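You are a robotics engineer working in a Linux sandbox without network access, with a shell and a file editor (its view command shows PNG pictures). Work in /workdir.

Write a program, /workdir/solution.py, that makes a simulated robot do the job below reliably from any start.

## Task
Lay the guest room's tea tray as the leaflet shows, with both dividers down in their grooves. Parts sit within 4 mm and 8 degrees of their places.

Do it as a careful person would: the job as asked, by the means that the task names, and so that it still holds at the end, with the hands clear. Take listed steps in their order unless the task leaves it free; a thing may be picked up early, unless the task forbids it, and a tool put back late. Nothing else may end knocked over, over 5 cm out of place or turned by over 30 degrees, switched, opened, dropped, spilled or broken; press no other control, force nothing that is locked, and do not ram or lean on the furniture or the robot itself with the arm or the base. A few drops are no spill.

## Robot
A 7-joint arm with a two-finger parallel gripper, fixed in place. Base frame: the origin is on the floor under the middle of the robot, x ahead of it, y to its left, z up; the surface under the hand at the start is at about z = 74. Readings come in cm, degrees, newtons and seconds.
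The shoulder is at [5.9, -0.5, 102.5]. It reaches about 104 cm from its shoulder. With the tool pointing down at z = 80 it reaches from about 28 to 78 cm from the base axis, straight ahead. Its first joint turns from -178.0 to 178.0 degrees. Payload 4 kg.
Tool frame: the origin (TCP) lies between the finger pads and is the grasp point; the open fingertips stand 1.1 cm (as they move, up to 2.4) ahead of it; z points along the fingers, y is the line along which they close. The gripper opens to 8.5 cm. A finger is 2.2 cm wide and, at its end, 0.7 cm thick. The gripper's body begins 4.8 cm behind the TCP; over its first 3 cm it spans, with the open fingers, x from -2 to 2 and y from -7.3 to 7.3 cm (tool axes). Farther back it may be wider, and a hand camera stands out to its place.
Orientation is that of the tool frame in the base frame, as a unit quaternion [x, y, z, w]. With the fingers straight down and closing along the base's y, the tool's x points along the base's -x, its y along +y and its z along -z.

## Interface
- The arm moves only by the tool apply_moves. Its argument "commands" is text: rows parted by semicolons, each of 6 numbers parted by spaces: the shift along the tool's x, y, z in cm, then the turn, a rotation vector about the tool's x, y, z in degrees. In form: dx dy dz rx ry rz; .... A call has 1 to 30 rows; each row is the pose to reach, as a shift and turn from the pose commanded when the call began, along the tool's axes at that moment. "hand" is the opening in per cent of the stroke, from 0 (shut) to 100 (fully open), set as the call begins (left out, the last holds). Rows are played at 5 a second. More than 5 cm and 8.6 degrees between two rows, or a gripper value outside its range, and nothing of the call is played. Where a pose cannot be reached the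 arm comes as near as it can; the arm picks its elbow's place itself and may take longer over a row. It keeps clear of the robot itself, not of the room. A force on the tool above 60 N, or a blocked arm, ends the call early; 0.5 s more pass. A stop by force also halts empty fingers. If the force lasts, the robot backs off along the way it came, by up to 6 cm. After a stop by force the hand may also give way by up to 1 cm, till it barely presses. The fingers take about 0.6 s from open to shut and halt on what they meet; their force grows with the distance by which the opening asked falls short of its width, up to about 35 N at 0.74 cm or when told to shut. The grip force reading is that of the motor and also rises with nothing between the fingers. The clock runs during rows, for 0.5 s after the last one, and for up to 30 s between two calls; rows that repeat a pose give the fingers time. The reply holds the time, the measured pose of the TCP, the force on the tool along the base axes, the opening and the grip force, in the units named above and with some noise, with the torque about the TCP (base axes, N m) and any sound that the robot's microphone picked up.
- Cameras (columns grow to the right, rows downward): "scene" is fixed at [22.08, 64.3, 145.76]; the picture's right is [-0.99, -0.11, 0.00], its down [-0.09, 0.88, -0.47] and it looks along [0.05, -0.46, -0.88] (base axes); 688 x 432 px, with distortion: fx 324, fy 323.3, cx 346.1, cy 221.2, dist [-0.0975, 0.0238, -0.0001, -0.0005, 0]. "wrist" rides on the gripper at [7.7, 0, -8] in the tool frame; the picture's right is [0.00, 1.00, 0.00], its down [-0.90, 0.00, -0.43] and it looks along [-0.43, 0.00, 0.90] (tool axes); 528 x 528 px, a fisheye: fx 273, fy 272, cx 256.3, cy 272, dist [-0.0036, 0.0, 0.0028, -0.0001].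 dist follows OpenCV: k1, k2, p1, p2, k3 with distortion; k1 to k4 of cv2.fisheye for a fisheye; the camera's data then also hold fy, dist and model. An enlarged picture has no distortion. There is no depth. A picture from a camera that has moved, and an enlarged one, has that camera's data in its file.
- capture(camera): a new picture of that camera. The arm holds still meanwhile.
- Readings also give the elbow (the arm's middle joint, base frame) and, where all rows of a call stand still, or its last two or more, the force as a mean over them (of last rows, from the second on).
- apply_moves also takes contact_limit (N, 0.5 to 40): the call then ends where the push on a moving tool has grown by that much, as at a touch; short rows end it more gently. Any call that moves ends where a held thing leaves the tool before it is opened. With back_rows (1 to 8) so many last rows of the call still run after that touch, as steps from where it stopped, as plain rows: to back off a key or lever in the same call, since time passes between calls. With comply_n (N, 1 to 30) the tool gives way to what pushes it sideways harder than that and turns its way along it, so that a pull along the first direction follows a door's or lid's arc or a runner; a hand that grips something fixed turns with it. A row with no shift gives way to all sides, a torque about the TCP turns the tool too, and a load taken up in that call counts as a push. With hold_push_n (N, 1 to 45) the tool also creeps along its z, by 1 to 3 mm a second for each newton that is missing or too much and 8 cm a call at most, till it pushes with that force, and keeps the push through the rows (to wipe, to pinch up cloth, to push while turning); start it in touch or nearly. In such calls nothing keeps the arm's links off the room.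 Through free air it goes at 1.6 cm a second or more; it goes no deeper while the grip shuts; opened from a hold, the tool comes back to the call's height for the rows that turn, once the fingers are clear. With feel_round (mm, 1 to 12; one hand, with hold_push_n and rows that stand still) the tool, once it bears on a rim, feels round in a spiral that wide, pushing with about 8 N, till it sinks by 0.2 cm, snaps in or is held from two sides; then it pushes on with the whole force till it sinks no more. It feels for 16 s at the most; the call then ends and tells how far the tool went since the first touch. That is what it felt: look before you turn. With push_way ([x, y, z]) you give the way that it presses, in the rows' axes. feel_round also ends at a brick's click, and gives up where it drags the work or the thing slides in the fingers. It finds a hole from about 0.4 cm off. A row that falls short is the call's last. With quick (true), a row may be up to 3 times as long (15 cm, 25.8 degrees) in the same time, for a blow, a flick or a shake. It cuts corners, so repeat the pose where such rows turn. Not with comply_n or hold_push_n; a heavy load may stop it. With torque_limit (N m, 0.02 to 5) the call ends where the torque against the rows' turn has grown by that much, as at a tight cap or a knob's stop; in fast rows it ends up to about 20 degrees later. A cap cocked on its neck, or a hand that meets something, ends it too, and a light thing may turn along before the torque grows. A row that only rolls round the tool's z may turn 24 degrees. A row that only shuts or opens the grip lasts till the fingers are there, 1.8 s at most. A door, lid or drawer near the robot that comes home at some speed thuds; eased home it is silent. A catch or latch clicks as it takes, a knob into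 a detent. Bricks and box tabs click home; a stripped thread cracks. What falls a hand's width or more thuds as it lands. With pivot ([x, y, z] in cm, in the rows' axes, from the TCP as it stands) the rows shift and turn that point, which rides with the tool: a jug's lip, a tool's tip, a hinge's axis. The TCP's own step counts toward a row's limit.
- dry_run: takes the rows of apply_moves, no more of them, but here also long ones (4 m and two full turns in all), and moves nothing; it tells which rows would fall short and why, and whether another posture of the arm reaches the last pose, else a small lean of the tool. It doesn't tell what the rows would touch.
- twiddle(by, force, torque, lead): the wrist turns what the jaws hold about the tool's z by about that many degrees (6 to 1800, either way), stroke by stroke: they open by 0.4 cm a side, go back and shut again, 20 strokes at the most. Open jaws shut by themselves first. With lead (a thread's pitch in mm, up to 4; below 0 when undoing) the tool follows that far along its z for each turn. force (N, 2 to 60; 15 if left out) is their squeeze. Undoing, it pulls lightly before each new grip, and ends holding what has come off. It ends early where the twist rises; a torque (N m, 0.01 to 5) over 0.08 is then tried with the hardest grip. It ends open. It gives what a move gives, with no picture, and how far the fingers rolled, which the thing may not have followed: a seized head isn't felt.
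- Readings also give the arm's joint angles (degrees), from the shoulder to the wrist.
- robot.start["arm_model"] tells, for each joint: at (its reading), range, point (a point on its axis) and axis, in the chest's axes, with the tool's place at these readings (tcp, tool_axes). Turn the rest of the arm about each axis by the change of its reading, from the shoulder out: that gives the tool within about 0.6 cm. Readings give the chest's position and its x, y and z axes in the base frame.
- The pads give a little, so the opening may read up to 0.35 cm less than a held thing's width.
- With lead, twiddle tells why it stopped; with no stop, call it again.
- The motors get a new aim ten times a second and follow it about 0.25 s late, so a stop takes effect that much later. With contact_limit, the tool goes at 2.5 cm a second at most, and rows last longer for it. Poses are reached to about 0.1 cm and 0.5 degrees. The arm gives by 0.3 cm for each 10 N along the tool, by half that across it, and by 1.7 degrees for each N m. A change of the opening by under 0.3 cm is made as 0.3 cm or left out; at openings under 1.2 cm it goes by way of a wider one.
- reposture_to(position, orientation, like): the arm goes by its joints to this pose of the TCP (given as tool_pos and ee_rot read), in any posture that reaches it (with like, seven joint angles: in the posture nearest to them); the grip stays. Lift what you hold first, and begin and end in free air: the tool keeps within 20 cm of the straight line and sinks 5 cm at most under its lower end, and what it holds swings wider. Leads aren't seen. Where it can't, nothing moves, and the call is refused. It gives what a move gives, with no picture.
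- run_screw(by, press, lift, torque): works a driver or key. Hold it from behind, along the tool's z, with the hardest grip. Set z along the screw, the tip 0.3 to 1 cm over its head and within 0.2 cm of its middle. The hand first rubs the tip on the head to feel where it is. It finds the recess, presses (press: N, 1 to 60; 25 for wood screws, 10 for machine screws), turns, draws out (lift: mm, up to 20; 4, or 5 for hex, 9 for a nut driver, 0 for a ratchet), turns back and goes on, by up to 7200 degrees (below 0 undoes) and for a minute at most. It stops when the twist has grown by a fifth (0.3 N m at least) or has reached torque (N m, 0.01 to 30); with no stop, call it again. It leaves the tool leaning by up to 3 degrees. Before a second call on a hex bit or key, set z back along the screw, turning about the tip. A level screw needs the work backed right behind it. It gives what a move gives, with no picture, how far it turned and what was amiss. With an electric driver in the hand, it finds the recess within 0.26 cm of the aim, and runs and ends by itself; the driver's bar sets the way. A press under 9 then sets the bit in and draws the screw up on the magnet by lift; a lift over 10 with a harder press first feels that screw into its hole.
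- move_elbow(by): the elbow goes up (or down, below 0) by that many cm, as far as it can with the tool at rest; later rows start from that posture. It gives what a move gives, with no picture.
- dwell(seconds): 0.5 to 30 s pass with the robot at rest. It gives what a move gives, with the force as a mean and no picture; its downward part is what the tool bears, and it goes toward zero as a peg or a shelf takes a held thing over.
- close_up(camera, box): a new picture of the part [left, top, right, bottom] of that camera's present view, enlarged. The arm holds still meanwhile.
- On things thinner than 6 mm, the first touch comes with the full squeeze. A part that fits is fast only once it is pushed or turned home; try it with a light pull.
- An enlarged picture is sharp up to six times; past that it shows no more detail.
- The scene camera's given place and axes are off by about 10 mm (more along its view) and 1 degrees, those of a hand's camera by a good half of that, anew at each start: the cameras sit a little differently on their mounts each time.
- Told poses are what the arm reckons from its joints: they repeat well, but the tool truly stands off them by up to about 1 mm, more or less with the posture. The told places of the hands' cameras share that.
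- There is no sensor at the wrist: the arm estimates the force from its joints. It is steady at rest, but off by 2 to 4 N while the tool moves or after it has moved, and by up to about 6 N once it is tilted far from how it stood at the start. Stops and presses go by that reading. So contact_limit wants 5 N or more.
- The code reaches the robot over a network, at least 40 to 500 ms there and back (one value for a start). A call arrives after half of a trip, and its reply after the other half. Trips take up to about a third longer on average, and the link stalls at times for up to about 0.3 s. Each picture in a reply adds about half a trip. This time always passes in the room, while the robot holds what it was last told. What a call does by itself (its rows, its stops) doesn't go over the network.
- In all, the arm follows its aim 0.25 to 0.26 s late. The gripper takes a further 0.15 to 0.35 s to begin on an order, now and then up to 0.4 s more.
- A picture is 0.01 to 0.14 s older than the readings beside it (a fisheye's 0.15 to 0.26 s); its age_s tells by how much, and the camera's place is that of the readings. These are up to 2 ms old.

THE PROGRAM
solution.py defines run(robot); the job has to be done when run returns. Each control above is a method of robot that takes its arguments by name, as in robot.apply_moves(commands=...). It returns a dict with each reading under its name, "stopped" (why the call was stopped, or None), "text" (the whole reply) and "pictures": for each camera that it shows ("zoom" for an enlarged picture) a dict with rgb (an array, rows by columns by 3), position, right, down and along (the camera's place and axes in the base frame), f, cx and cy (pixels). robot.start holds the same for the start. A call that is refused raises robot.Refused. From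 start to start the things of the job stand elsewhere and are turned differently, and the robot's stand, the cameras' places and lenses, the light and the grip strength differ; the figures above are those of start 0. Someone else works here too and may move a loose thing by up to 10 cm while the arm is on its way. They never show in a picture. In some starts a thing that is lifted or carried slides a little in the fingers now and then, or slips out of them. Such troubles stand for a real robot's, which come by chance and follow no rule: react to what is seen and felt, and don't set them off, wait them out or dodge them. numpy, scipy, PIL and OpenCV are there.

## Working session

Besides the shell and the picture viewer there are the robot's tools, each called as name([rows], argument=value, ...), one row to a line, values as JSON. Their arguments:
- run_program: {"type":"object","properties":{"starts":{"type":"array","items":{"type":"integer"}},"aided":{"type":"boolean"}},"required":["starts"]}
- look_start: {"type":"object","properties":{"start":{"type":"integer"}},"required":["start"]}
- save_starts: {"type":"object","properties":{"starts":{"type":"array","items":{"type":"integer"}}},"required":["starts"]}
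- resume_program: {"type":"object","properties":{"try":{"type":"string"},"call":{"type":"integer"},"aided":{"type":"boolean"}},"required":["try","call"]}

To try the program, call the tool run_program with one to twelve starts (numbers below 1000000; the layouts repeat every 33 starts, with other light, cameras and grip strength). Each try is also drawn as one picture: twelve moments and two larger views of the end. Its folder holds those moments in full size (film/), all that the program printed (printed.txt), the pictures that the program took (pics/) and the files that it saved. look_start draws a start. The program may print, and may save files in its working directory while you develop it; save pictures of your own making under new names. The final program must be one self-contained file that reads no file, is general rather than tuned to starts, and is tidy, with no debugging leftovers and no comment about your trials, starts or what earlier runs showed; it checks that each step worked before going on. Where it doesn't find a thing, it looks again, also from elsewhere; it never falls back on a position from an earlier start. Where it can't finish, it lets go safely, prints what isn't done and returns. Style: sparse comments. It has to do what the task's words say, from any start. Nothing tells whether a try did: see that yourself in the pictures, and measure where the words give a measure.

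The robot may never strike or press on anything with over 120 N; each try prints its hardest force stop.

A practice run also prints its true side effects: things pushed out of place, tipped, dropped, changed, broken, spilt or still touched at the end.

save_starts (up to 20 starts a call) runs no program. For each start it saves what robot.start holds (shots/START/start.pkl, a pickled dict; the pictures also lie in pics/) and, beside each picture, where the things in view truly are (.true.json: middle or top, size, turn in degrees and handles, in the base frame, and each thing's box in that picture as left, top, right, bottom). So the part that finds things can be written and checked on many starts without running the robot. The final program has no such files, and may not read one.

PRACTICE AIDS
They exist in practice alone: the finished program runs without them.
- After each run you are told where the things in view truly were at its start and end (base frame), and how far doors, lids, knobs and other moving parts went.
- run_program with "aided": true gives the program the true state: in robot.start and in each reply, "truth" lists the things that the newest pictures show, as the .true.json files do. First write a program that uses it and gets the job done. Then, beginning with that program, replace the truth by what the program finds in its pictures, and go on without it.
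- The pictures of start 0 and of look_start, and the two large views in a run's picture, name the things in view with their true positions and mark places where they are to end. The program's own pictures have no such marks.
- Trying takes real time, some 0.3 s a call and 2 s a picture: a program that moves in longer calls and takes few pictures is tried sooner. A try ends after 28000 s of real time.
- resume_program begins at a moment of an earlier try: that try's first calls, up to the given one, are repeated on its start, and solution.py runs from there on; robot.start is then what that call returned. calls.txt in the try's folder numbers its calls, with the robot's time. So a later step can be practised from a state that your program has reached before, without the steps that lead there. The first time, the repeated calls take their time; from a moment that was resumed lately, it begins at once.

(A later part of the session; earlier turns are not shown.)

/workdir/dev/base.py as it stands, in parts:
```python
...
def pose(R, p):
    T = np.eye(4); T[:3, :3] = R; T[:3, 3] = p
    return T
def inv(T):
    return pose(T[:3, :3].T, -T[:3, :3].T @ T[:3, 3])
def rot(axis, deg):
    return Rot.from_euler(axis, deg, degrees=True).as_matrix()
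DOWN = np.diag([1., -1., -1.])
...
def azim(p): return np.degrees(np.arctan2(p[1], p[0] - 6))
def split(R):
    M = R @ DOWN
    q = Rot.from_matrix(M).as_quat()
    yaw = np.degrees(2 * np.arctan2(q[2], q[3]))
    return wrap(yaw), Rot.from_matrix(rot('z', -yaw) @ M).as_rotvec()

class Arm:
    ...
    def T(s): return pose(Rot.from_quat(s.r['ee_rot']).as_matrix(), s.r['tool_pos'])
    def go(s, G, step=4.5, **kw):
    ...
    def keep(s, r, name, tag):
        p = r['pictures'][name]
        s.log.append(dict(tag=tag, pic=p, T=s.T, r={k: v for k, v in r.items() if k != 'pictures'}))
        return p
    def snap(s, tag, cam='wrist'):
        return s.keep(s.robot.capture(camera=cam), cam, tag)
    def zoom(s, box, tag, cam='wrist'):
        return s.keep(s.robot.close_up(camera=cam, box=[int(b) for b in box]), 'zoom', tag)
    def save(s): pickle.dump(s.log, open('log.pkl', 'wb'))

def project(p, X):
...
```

```bash
cd /workdir; cat > dev/util.py <<'E'
import numpy as np, cv2, pickle
from PIL import Image
def sheet(ims, cols, path, size=None, labels=None):
    ims=[np.ascontiguousarray(i if i.ndim==3 else np.dstack([i]*3)).astype(np.uint8) for i in ims]
    if size: ims=[cv2.resize(i,(size,int(size*i.shape[0]/i.shape[1])),interpolation=cv2.INTER_AREA) for i in ims]
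    h=max(i.shape[0] for i in ims); w=max(i.shape[1] for i in ims)
    rows=(len(ims)+cols-1)//cols
    S=np.zeros((rows*h,cols*w,3),np.uint8)
    for k,i in enumerate(ims):
        i=i.copy()
        if labels: cv2.putText(i,str(labels[k]),(3,14),0,.45,(0,0,0),3); cv2.putText(i,str(labels[k]),(3,14),0,.45,(255,255,0),1)
        S[k//cols*h:k//cols*h+i.shape[0],k%cols*w:k%cols*w+i.shape[1]]=i
    Image.fromarray(S).save(path)
E
python3 -c "
import sys; sys.path.insert(0,'dev')
from util import *
L=pickle.load(open('runs/004_start4/log.pkl','rb'))
sheet([l['pic']['rgb'] for l in L[:6]],3,'/tmp/a.png')
sheet([l['pic']['rgb'] for l in L[14:]],7,'/tmp/b.png',270,range(14,len(L)))
print([round(l['pic']['f']) for l in L])
print([l['r'].get('joint angles') for l in L[:2]], L[0]['r'].keys())
"
```

```text
[267, 1000, 284, 833, 355, 952, 332, 944, 345, 1028, 276, 1061, 337, 1153, 1765, 1674, 1352, 841, 872, 1023, 1742, 1639, 1726, 1697, 1459, 1425, 1694, 1656, 1380, 839, 890, 950, 1718, 1639, 1742, 1538, 1427, 1457, 1050, 1017, 1096, 1348, 1126, 1031, 1016, 1030, 1167]
[None, None] dict_keys(['stopped', 'text', '0.98 times; it has an f, cx and cy of its own', 'truth'])
```

View /tmp/a.png

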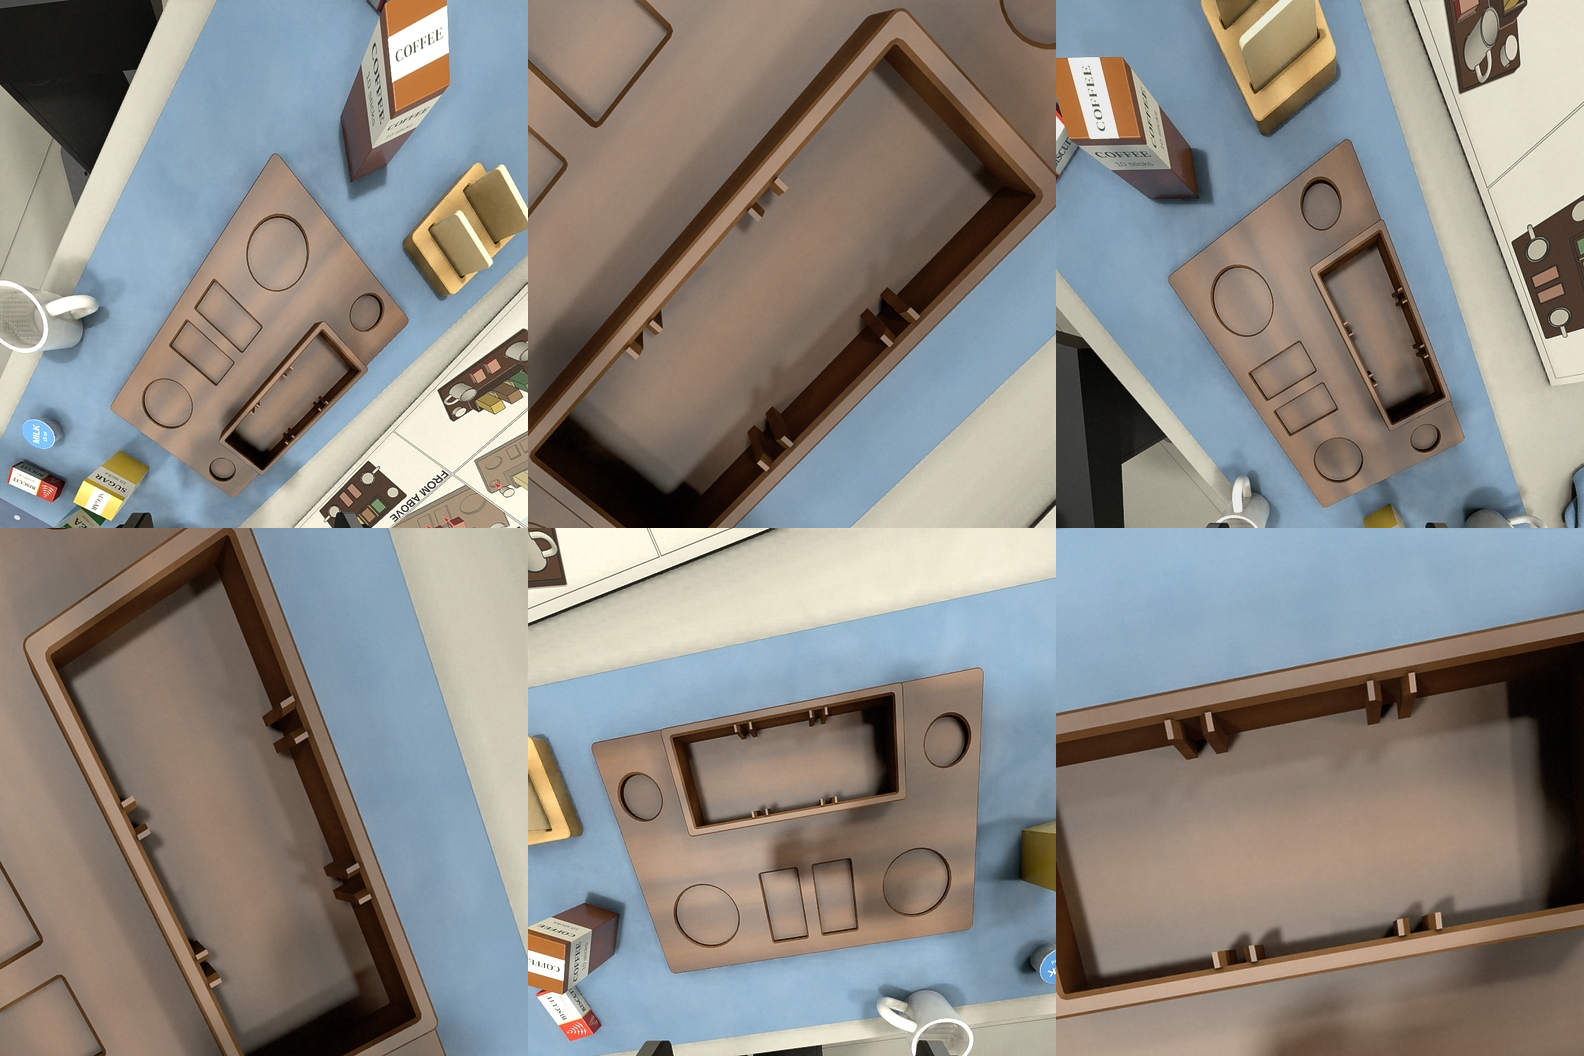

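View /tmp/b.png

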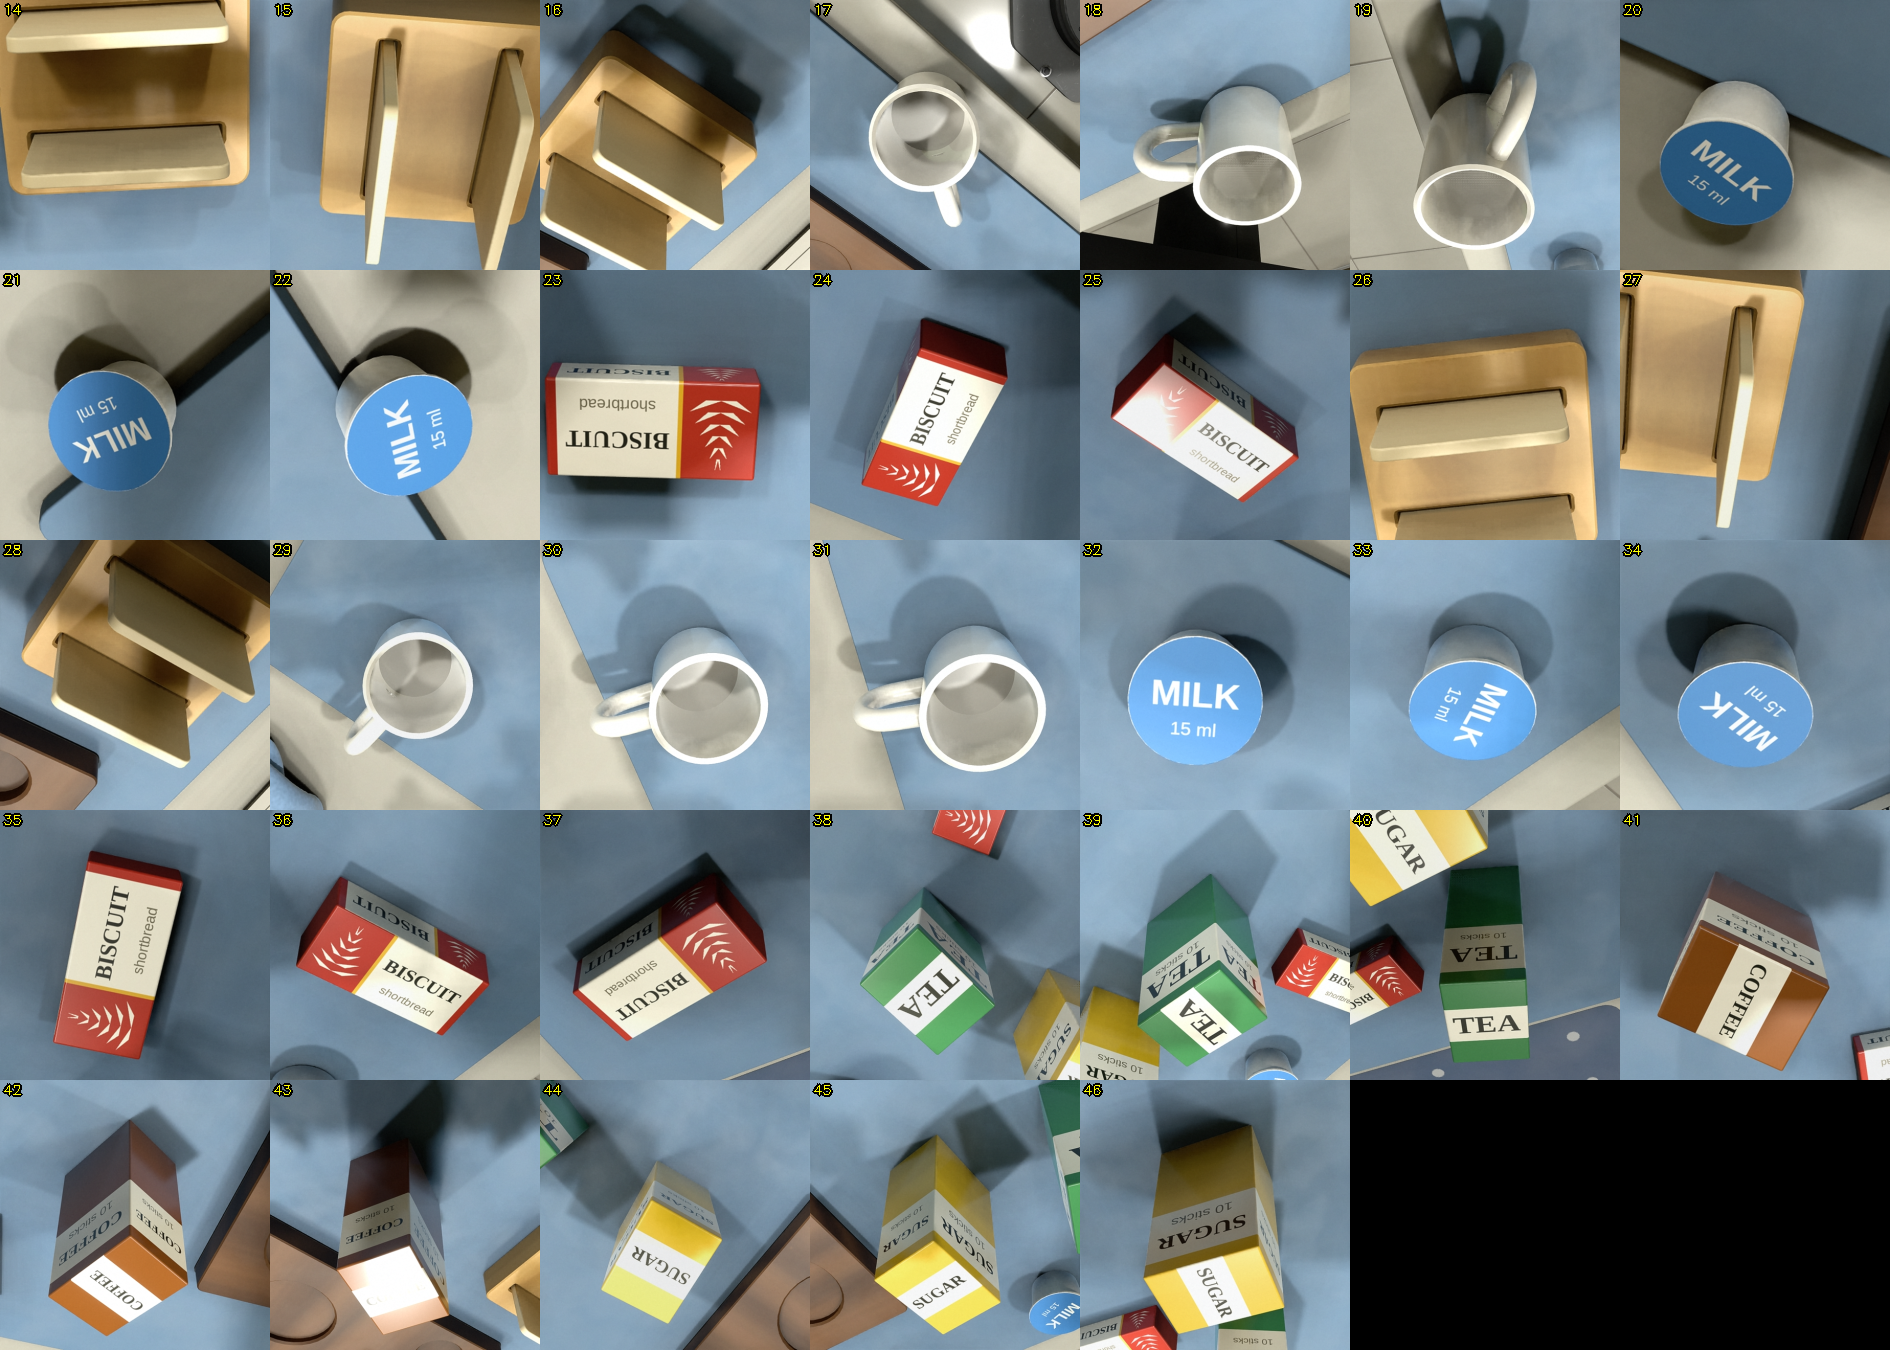

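```bash
cd /workdir; cat > /tmp/r.py <<'E'
import sys; sys.path.insert(0,'dev')
from util import *; from base import *
L=pickle.load(open('runs/004_start4/log.pkl','rb'))
W=pose(rot('z',-45),[44.5,27.6,0])
def rect(p,z,x0,x1,y0,y1,s):
    xs=np.arange(x0,x1,1/s);ys=np.arange(y1,y0,-1/s)
    X,Y=np.meshgrid(xs,ys);P=np.stack([X.ravel(),Y.ravel(),np.full(X.size,z)],1)@W[:3,:3].T+W[:3,3]
    u=project(p,P).reshape(*X.shape,2).astype(np.float32)
    im=cv2.remap(p['rgb'],u[...,0],u[...,1],cv2.INTER_CUBIC)
    for x in range(int(x0)+1,int(x1)):
        for y in range(int(y0)+1,int(y1)):
            cv2.circle(im,(int((x-x0)*s),int((y1-y)*s)),1 if x%5 or y%5 else 3,(0,255,0),-1)
    return im
sheet([rect(L[4]['pic'],76.5,-17,17,-12,12,30),rect(L[5]['pic'],79.9,-10,10,0,12,50)],1,'/tmp/a.png')
E
python3 /tmp/r.py
```

```text
(no output)
```

View /tmp/a.png

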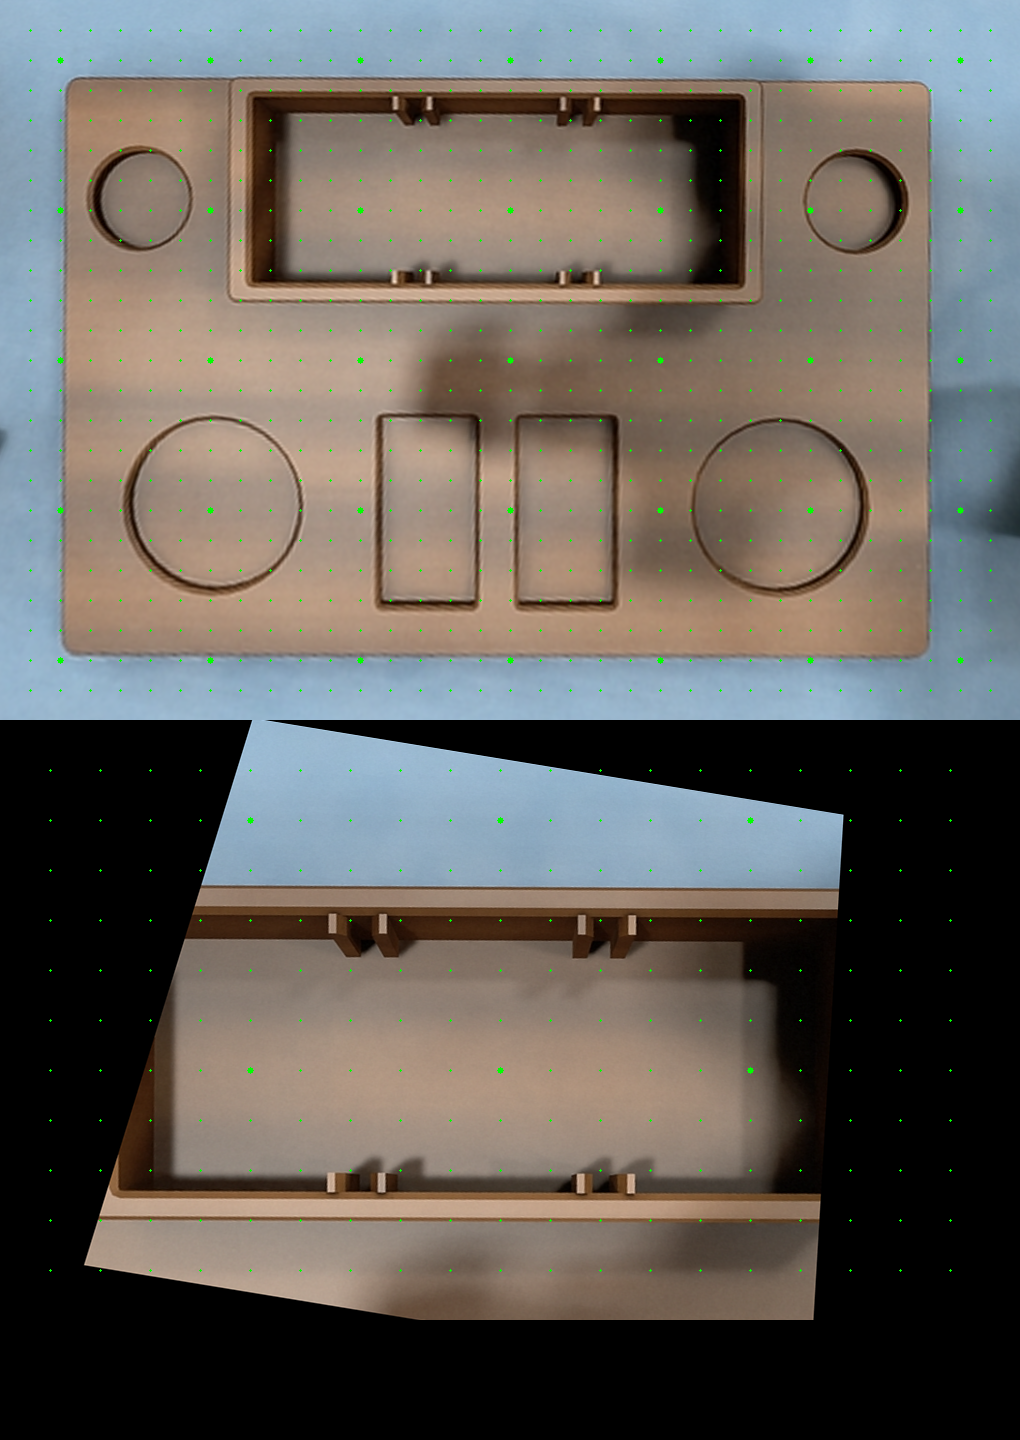

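```bash
cd /workdir; cat > dev/fit0.py <<'E'
import sys; sys.path.insert(0,'dev')
from util import *; from base import *
def xf(T,P): return P@T[:3,:3].T+T[:3,3]
def twist(v): return pose(Rot.from_rotvec(v[3:6],degrees=True).as_matrix(),v[:3])
class View:
    def __init__(s,p):
        s.p=p; s.told=pose(np.stack([p['right'],p['down'],p['along']],1),p['position']); s.im=p['rgb'].astype(np.float32); s.c={}
    def proj(s,P,fix,fs=1):
        c=xf(inv(s.told@fix),P); return c[:,:2]/c[:,2:]*s.p['f']*fs+[s.p['cx'],s.p['cy']],c[:,2]
    def blur(s,sg):
        k=max(0,int(round(np.log2(sg/.7)*2)))
        if k not in s.c: s.c[k]=cv2.GaussianBlur(s.im,(0,0),.7*2**(k/2))
        return s.c[k]
def rect(cx,cy,w,l,z,sign,n=20,m=.5):
    P=[];N=[]
    for s in(-1,1):
        t=np.linspace(-1,1,n)
        P+=[np.stack([cx+t*(w/2-m),np.full(n,cy+s*l/2),np.full(n,z)],1),np.stack([np.full(n,cx+s*w/2),cy+t*(l/2-m),np.full(n,z)],1)]
        N+=[np.tile([0,s*sign,0],(n,1)),np.tile([s*sign,0,0],(n,1))]
    return np.vstack(P),np.vstack(N).astype(float)
def circ(cx,cy,r,z,sign,n=40):
    a=np.arange(n)*2*np.pi/n; N=np.stack([np.cos(a),np.sin(a),0*a],1)
    return N*r+[cx,cy,z],N*sign
def hidden(P,c,lo,hi):
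    d=c-P
    with np.errstate(all='ignore'):
        a=(lo-P)/d;b=(hi-P)/d
    t0=np.minimum(a,b).max(1);t1=np.maximum(a,b).min(1)
    return (t1>np.maximum(t0,0))
def measure(v,P,N,fix,reach,pol,fs=1):
    u,z=v.proj(P,fix,fs); T=np.cross(N,[0,0,1.]) if N.shape[1]==3 else N[:,3:]
    t=v.proj(P+.01*T,fix,fs)[0]-u; t/=np.linalg.norm(t,axis=1,keepdims=True)
    n=np.stack([t[:,1],-t[:,0]],1); n*=np.sign(((v.proj(P+.01*N[:,:3],fix,fs)[0]-u)*n).sum(1))[:,None]
    px=v.p['f']/z; st=np.maximum(reach*px/10,.4); k=np.arange(-11,12)
    g=(u[:,None]+n[:,None]*(k*st[:,None])[...,None]).astype(np.float32)
    pr=cv2.remap(v.blur(np.median(st)),g[...,0],g[...,1],cv2.INTER_LINEAR)
    d=pr[:,:-2]-pr[:,2:]
    e=np.maximum(d.sum(2)*pol,0) if pol else np.linalg.norm(d,axis=2)
    i=(e*np.exp(-(k[1:-1]/10)**2))[:,1:-1].argmax(1)+1; r=np.arange(len(i))
    a,b,c=e[r,i-1],e[r,i],e[r,i+1]
    off=(i-10+np.clip(.5*(a-c)/np.minimum(a-2*b+c,-1e-6),-1,1))*st
    ok=(b>6)&(u>8).all(1)&(u<519).all(1)&(z>0)
    return ok,u+n*off[:,None],n,px
def fit(views,build,x,sig,reaches,verbose=True):
    x=np.array(x,float);x0=x.copy();sig=np.array(sig,float)
    for reach in reaches:
        M=[]
        for j,v in enumerate(views):
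            P,N,fix,vis,pol,fs=build(x,j)
            ok,q,n,px=measure(v,P,N,fix,reach,pol,fs);ok&=vis;M.append((ok,q[ok],n[ok],px[ok]))
        def res(x):
            o=[]
            for j,(v,(ok,q,n,px)) in enumerate(zip(views,M)):
                P,N,fix,vis,pol,fs=build(x,j);o.append(((v.proj(P[ok],fix,fs)[0]-q)*n).sum(1)/px)
            return np.concatenate(o)
        r=res(x);J=np.stack([(res(x+1e-4*e)-r)/1e-4 for e in np.eye(len(x))],1);dx=np.zeros(len(x))
        for it in range(6):
            rr=r+J@dx;s=reach/5;w=1/(1+(rr/s)**2)**2/s**2
            dx=-np.linalg.solve(J.T@(w[:,None]*J)+np.diag(1/sig**2),J.T@(w*r)+(x-x0)/sig**2)
        x+=dx
    r=r+J@dx
    if verbose: print('n',len(r),'med',np.median(np.abs(r)),'in',(np.abs(r)<.04).mean())
    return x
def draw(v,P,fix,vis=None,fs=1):
    im=v.p['rgb'].copy();u=v.proj(P,fix,fs)[0]
    for k,q in enumerate(u):
        if vis is None or vis[k]: cv2.circle(im,tuple(int(a) for a in np.round(q)),1,(0,255,0),-1)
    return im
if __name__=='__main__':
    L=pickle.load(open('runs/004_start4/log.pkl','rb'))
    V=[View(l['pic']) for l in L[:14]]
    names='cx cy cz rx ry rz tx ty tz yaw fs  h W L cupx cupy cupr potx poty potr bx by bw bl boxy bW bL biw bil H'.split()
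    x0=[0,0,0,0,0,0, 44.5,27.6,74.9,-45,1, 1.2,29.8,19.8, 9.8,-4.8,3.05, 12.5,5.8,1.8, 2.45,-5,3.6,6.8, 5.8,16.2,6.7,15.3,5.8,5]
    def build(x,j):
        fix=twist(x[:6]);W=pose(rot('z',x[9]),x[6:9]);h,Wd,Ln,cx,cy,cr,px,py,pr,bx,by,bw,bl,oy,oW,oL,iw,il,H=x[11:]
        E=[rect(0,0,Wd,Ln,h,1,30,1)]+[e for s in(-1,1) for e in(circ(s*cx,cy,cr,h,-1),circ(s*px,py,pr,h,-1),rect(s*bx,by,bw,bl,h,-1,8))]+[rect(0,oy,oW,oL,H,1),rect(0,oy,iw,il,H,-1)]
        P=np.vstack([e[0] for e in E]);N=np.vstack([e[1] for e in E])
        c=xf(inv(W),(V[j].told@fix)[:3,3]);vis=~hidden(P,c,np.array([-8.4,oy-3.6,0]),np.array([8.4,oy+3.6,H-.01]))
        return xf(W,P),N@W[:3,:3].T,fix,vis,1,x[10]
    sig=[1]*10+[1e-6]+[1e-3]*19; sig[8]=1e-4
    Vall=V; V=Vall[::2]
    x=fit(V,build,x0,sig,[1.5,1.5,1,1,.6,.6])
    sig[11:]=[.3]*18+[1e-4]
    x=fit(V,build,x,sig,[.6,.6,.4,.4,.3,.2,.2])
    print({n:round(a,3) for n,a in zip(names,x.tolist())})
    V=Vall
    x=fit(V,build,x,sig,[.3,.2,.2,.15,.15])
    print({n:round(a,3) for n,a in zip(names,x.tolist())})
    sig[8]=1;sig[10]=.05;sig[-1]=.3
    x2=fit(V,build,x,sig,[.2,.2,.15,.15,.15,.15])
    print({n:round(a,3) for n,a in zip(names,x2.tolist())})
    np.save('/tmp/x4.npy',x2)
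    sheet([draw(V[j],*[build(x2,j)[k] for k in(0,2,3,5)]) for j in(0,1,4,6,7,12)],3,'/tmp/a.png')
E
python3 dev/fit0.py
```

```text
n 3190 med 0.05124052916102634 in 0.39059561128526643
n 3155 med 0.023305395016833902 in 0.7318541996830428
{'cx': 0.385, 'cy': 0.468, 'cz': -2.107, 'rx': 0.149, 'ry': 0.16, 'rz': -0.118, 'tx': 44.579, 'ty': 27.637, 'tz': 74.9, 'yaw': -45.071, 'fs': 1.0, 'h': 1.452, 'W': 30.698, 'L': 20.353, 'cupx': 10.08, 'cupy': -4.947, 'cupr': 3.184, 'potx': 12.764, 'poty': 5.957, 'potr': 1.879, 'bx': 2.463, 'by': -5.15, 'bw': 3.714, 'bl': 7.008, 'boxy': 5.953, 'bW': 16.873, 'bL': 7.021, 'biw': 15.945, 'bil': 6.268, 'H': 5.0}
n 3888 med 0.021749913625673974 in 0.7443415637860082
{'cx': 0.297, 'cy': 0.415, 'cz': -2.223, 'rx': 0.035, 'ry': 0.494, 'rz': -0.644, 'tx': 44.576, 'ty': 27.644, 'tz': 74.9, 'yaw': -44.448, 'fs': 1.0, 'h': 1.397, 'W': 30.825, 'L': 20.429, 'cupx': 10.129, 'cupy': -4.973, 'cupr': 3.198, 'potx': 12.817, 'poty': 5.979, 'potr': 1.886, 'bx': 2.478, 'by': -5.174, 'bw': 3.733, 'bl': 7.031, 'boxy': 5.986, 'bW': 16.949, 'bL': 7.066, 'biw': 15.996, 'bil': 6.294, 'H': 5.0}
n 3882 med 0.021374429115233053 in 0.7609479649665121
{'cx': 0.283, 'cy': 0.244, 'cz': -1.787, 'rx': 0.004, 'ry': 0.56, 'rz': -0.776, 'tx': 44.574, 'ty': 27.642, 'tz': 74.856, 'yaw': -44.304, 'fs': 0.999, 'h': 1.423, 'W': 30.438, 'L': 20.172, 'cupx': 10.002, 'cupy': -4.907, 'cupr': 3.157, 'potx': 12.654, 'poty': 5.907, 'potr': 1.86, 'bx': 2.447, 'by': -5.11, 'bw': 3.687, 'bl': 6.952, 'boxy': 5.914, 'bW': 16.744, 'bL': 6.978, 'biw': 15.804, 'bil': 6.217, 'H': 4.97}
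```

```bash
cd /workdir; cat > /tmp/f1.py <<'E'
import sys; sys.path.insert(0,'dev')
from fit0 import *
L=pickle.load(open('runs/004_start4/log.pkl','rb'))
V=[View(l['pic']) for l in L[:14]]
names='cx cy cz rx ry rz tx ty tz yaw fs  h W L cupx cupy cupr potx poty potr bx by bw bl boxy bW bL biw bil H'.split()
x=np.concatenate([np.load('/tmp/x4.npy'),np.zeros(42)])
def build(x,j):
    fix=twist(x[:6]);W=pose(rot('z',x[9]),x[6:9]);h,Wd,Ln,cx,cy,cr,px,py,pr,bx,by,bw,bl,oy,oW,oL,iw,il,H=x[11:30]
    e=x[30+j//2*6:36+j//2*6]
    fix=inv(V[j].told)@pose(np.eye(3),V[j].told[:3,3])@twist(e)@pose(V[j].told[:3,:3],[0,0,0])@fix
    E=[rect(0,0,Wd,Ln,h,1,30,1)]+[e for s in(-1,1) for e in(circ(s*cx,cy,cr,h,-1),circ(s*px,py,pr,h,-1),rect(s*bx,by,bw,bl,h,-1,8))]+[rect(0,oy,oW,oL,H,1),rect(0,oy,iw,il,H,-1)]
    P=np.vstack([e[0] for e in E]);N=np.vstack([e[1] for e in E])
    c=xf(inv(W),(V[j].told@fix)[:3,3]);vis=~hidden(P,c,np.array([-8.4,oy-3.6,0]),np.array([8.4,oy+3.6,H-.01]))
    return xf(W,P),N@W[:3,:3].T,fix,vis,1,x[10]
x[10]=1;x[8]=74.9
s=29.85/x[12];x[11:30]*=s;x[2]=-1.2
sig=np.array([3]*10+[1e-6]+[1]*19+[.005,.005,.005,.005,.005,.005]*7);sig[8]=1e-4;sig[12]=1e-4
x=fit(V,build,x,sig,[.5,.4,.3,.2,.2,.15,.15,.1,.1])
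print({n:round(a,3) for n,a in zip(names,x.tolist())});print(x[30:].reshape(7,6).round(3))
np.save('/tmp/x4b.npy',x)
sheet([draw(V[j],*[build(x,j)[k] for k in(0,2,3,5)]) for j in(0,1,4,6,7,12)],3,'/tmp/a.png')
E
python3 /tmp/f1.py
```

```text
n 3879 med 0.015021144763369298 in 0.8393915957721062
{'cx': 0.309, 'cy': 0.031, 'cz': -1.218, 'rx': 0.006, 'ry': 0.353, 'rz': -0.336, 'tx': 44.575, 'ty': 27.635, 'tz': 74.9, 'yaw': -44.791, 'fs': 1.0, 'h': 1.384, 'W': 29.85, 'L': 19.815, 'cupx': 9.809, 'cupy': -4.813, 'cupr': 3.098, 'potx': 12.41, 'poty': 5.8, 'potr': 1.826, 'bx': 2.399, 'by': -5.006, 'bw': 3.613, 'bl': 6.816, 'boxy': 5.81, 'bW': 16.429, 'bL': 6.851, 'biw': 15.53, 'bil': 6.107, 'H': 4.835}
[[ 0.015 -0.008 -0.01  -0.004 -0.009 -0.001]
 [ 0.001 -0.004  0.004 -0.003 -0.001  0.002]
 [-0.005  0.009 -0.004  0.005  0.003 -0.   ]
 [ 0.004  0.009  0.004  0.003 -0.002 -0.004]
 [ 0.018 -0.001  0.005 -0.001 -0.011  0.002]
 [-0.012 -0.     0.004 -0.001  0.006 -0.   ]
 [-0.021 -0.005 -0.002 -0.004  0.01   0.005]]
```

View /tmp/a.png

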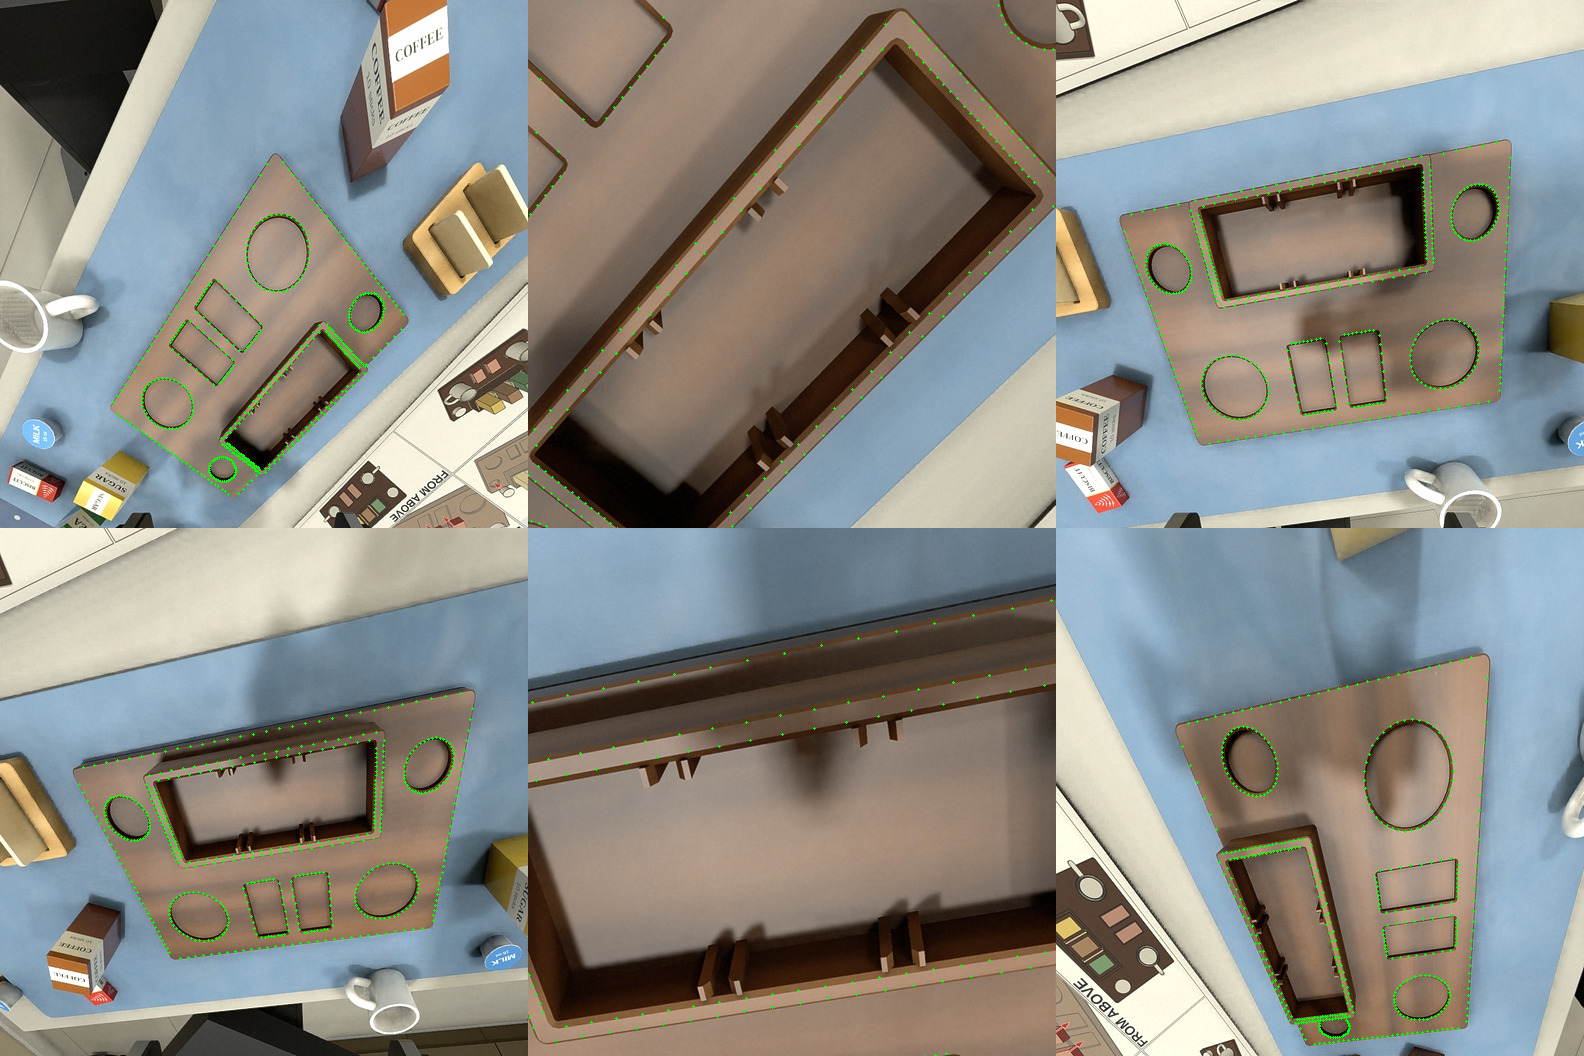

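```bash
cd /workdir; cat > /tmp/f2.py <<'E'
exec(open('/tmp/f1.py').read().split('x[10]=1')[0])
x=np.load('/tmp/x4b.npy');x[24:30]=[5.8,16.4,6.9,15.6,6.1,5.0]
sig=np.array([3]*10+[1e-6]+[1]*19+[.005,.005,.005,.005,.005,.005]*7);sig[8]=1e-4;sig[12]=1e-4;sig[29]=1e-4
x=fit(V,build,x,sig,[.3,.3,.2,.2,.15])
sig[29]=1
x=fit(V,build,x,sig,[.15,.15,.1,.1])
print({n:round(a,3) for n,a in zip(names,x.tolist())});print(x[30:].reshape(7,6).round(3))
np.save('/tmp/x4c.npy',x)
W=pose(rot('z',x[9]),x[6:9])
def rect_(v,fix,W,z,x0,x1,y0,y1,s,g=1):
    xs=np.arange(x0,x1,1/s);ys=np.arange(y1,y0,-1/s)
    X,Y=np.meshgrid(xs,ys);P=xf(W,np.stack([X.ravel(),Y.ravel(),np.full(X.size,z)],1))
    u=v.proj(P,fix)[0].reshape(*X.shape,2).astype(np.float32)
    im=cv2.remap(v.p['rgb'],u[...,0],u[...,1],cv2.INTER_CUBIC)
    for a in np.arange(np.ceil(x0),x1,g):
        for b in np.arange(np.ceil(y0),y1,g):
            cv2.circle(im,(int(round((a-x0)*s)),int(round((y1-b)*s))),1 if a%1 or b%1 else 2,(0,255,0),-1)
    return im
sheet([rect_(V[j],build(x,j)[2],W,z,-4,4,2,10,80,.5) for j,z in((5,4.8),(7,4.8),(3,4.8),(13,4.8))],2,'/tmp/a.png')
E
python3 /tmp/f2.py
```

```text
n 3877 med 0.015389615504249566 in 0.8398246066546299
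n 3882 med 0.014410817334882614 in 0.8428645028335909
{'cx': 0.344, 'cy': 0.091, 'cz': -1.303, 'rx': 0.018, 'ry': 0.195, 'rz': -0.068, 'tx': 44.583, 'ty': 27.634, 'tz': 74.9, 'yaw': -45.105, 'fs': 1.0, 'h': 1.485, 'W': 29.85, 'L': 19.822, 'cupx': 9.809, 'cupy': -4.815, 'cupr': 3.099, 'potx': 12.41, 'poty': 5.798, 'potr': 1.825, 'bx': 2.399, 'by': -5.013, 'bw': 3.612, 'bl': 6.818, 'boxy': 5.809, 'bW': 16.431, 'bL': 6.854, 'biw': 15.53, 'bil': 6.108, 'H': 4.929}
[[ 0.015 -0.012 -0.021 -0.007 -0.012 -0.003]
 [ 0.003 -0.001  0.01  -0.003 -0.004  0.004]
 [ 0.004  0.015 -0.012  0.008 -0.001 -0.   ]
 [-0.005  0.001  0.015 -0.002  0.003 -0.008]
 [ 0.032 -0.005  0.011 -0.005 -0.02   0.004]
 [-0.015 -0.005  0.011 -0.004  0.006 -0.002]
 [-0.034  0.009 -0.002  0.002  0.015  0.009]]
```

View /tmp/a.png

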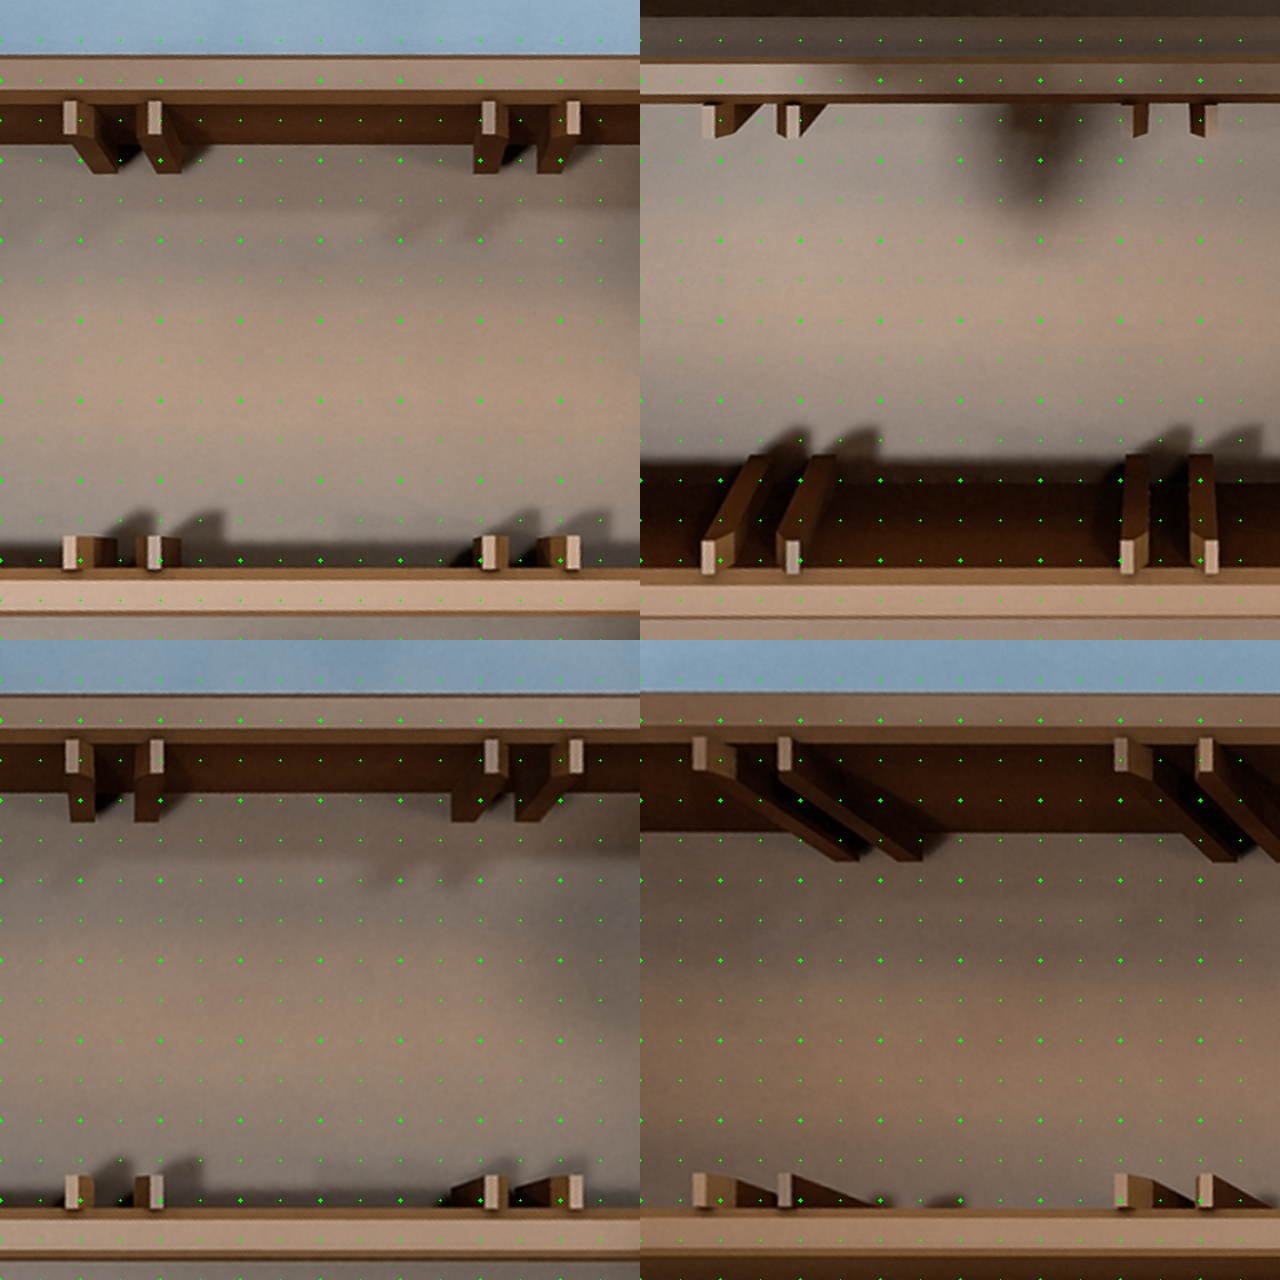

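```bash
cd /workdir; ls -la --time-style=full-iso runs/004_start4 | head; tail -3 runs/004_start4/calls.txt | cut -c1-200; cat >> dev/base.py <<'E'

SH = np.array([6, 0, 102.5])
def reach(G): return np.linalg.norm(G[:3, 3] - 31 * G[:3, 2] - SH)
def viewpose(c, side, h, d=5, lean0=0):
    az = azim(c)
    for lean in range(lean0, 50, 5):
        R = rot('z', az) @ rot('y', -lean) @ rot('z', side) @ DOWN
        G = pose(R, np.array(c) - R @ [d, 0, h])
        if reach(G) < 70: break
    return G
E
cat > dev/e3.py <<'E'
def run(robot):
    a = Arm(robot)
    p0 = robot.start['pictures']['wrist']
    X = inv(a.T) @ pose(np.stack([p0['right'], p0['down'], p0['along']], 1), p0['position'])
    things = {}
    def note(r):
        for t in r.get('truth', []): things[(t['name'], tuple(t['centre']))] = t
    def shot(c, half, tag):
        C = a.T @ X
        p = dict(p0, position=C[:3, 3], right=C[:3, 0], down=C[:3, 1], along=C[:3, 2])
        u = project(p, c)[0]; r = 273 * np.arctan(half / np.linalg.norm(c - C[:3, 3]))
        a.zoom(np.clip([*(u - r), *(u + r)], 0, 528), tag); note(a.log[-1]['r']); a.log[-1]['arm'] = {k: v for k, v in a.r.items() if k != 'truth'}
    note(robot.start)
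    a.keep(robot.start, 'wrist', 'start')
    a.zoom([40, 20, 488, 400], 'first'); note(a.log[-1]['r'])
    a.go(viewpose([40, 33, 76], 90, 27)); a.snap('wide'); note(a.log[-1]['r'])
    tr = [t for t in things.values() if t['name'] == 'tea tray'][0]
    W = pose(rot('z', tr['yaw']), [*tr['centre'][:2], 0])
    w = lambda *p: (W @ [*p, 1])[:3]
    for side, h, d, lean in ((135, 24, 5, 0), (45, 14, 3, 0), (0, 24, 5, 20), (-45, 20, 7, 0), (-135, 16, 4, 0)):
        a.go(viewpose(w(0, 0, 76), side, h, d, lean)); shot(w(0, 0, 76), 15, 'tray')
    for side, xs in ((-90, (31, 0, -33)), (90, (-33, 0, 31))):
        for x in xs:
            a.go(viewpose(w(x, -3, 77), side, 27, 2)); shot(w(x, -3, 77), 21, 'survey')
    for t in sorted(things.values(), key=lambda t: azim(t['centre'])):
        if t['name'] in ('tea tray', 'blue work board', 'tea tray leaflet', 'towel'): continue
        c = np.array(t['centre'])
        a.go(viewpose(c, np.random.uniform(20, 140), 14, 0)); shot(c, 7, t)
    a.log.append(list(things.values()))
    a.save()
E
cat dev/base.py dev/e3.py > solution.py
```

```text
total 40080
drwxr-xr-x 4 agent agent     4096 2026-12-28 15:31:57.662356827 +0000 .
drwxr-xr-x 5 agent agent     4096 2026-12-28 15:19:12.366333165 +0000 ..
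-rw-r--r-- 1 agent agent     1979 1970-01-01 00:00:00.000000000 +0000 calls.txt
drwxr-xr-x 2 agent agent     4096 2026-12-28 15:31:57.646356826 +0000 film
-rw-r--r-- 1 agent agent  1565587 1970-01-01 00:00:00.000000000 +0000 film.png
-rw-r--r-- 1 agent agent 39443018 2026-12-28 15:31:31.202356009 +0000 log.pkl
drwxr-xr-x 2 agent agent     4096 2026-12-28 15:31:31.160634995 +0000 pics
-rw-r--r-- 1 agent agent        0 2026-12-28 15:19:12.894333181 +0000 printed.txt
-rw-r--r-- 1 agent agent     4759 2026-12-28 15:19:12.373281168 +0000 solution.py
93 225.2 s close_up
94 229.5 s apply_moves
95 230.0 s close_up
```

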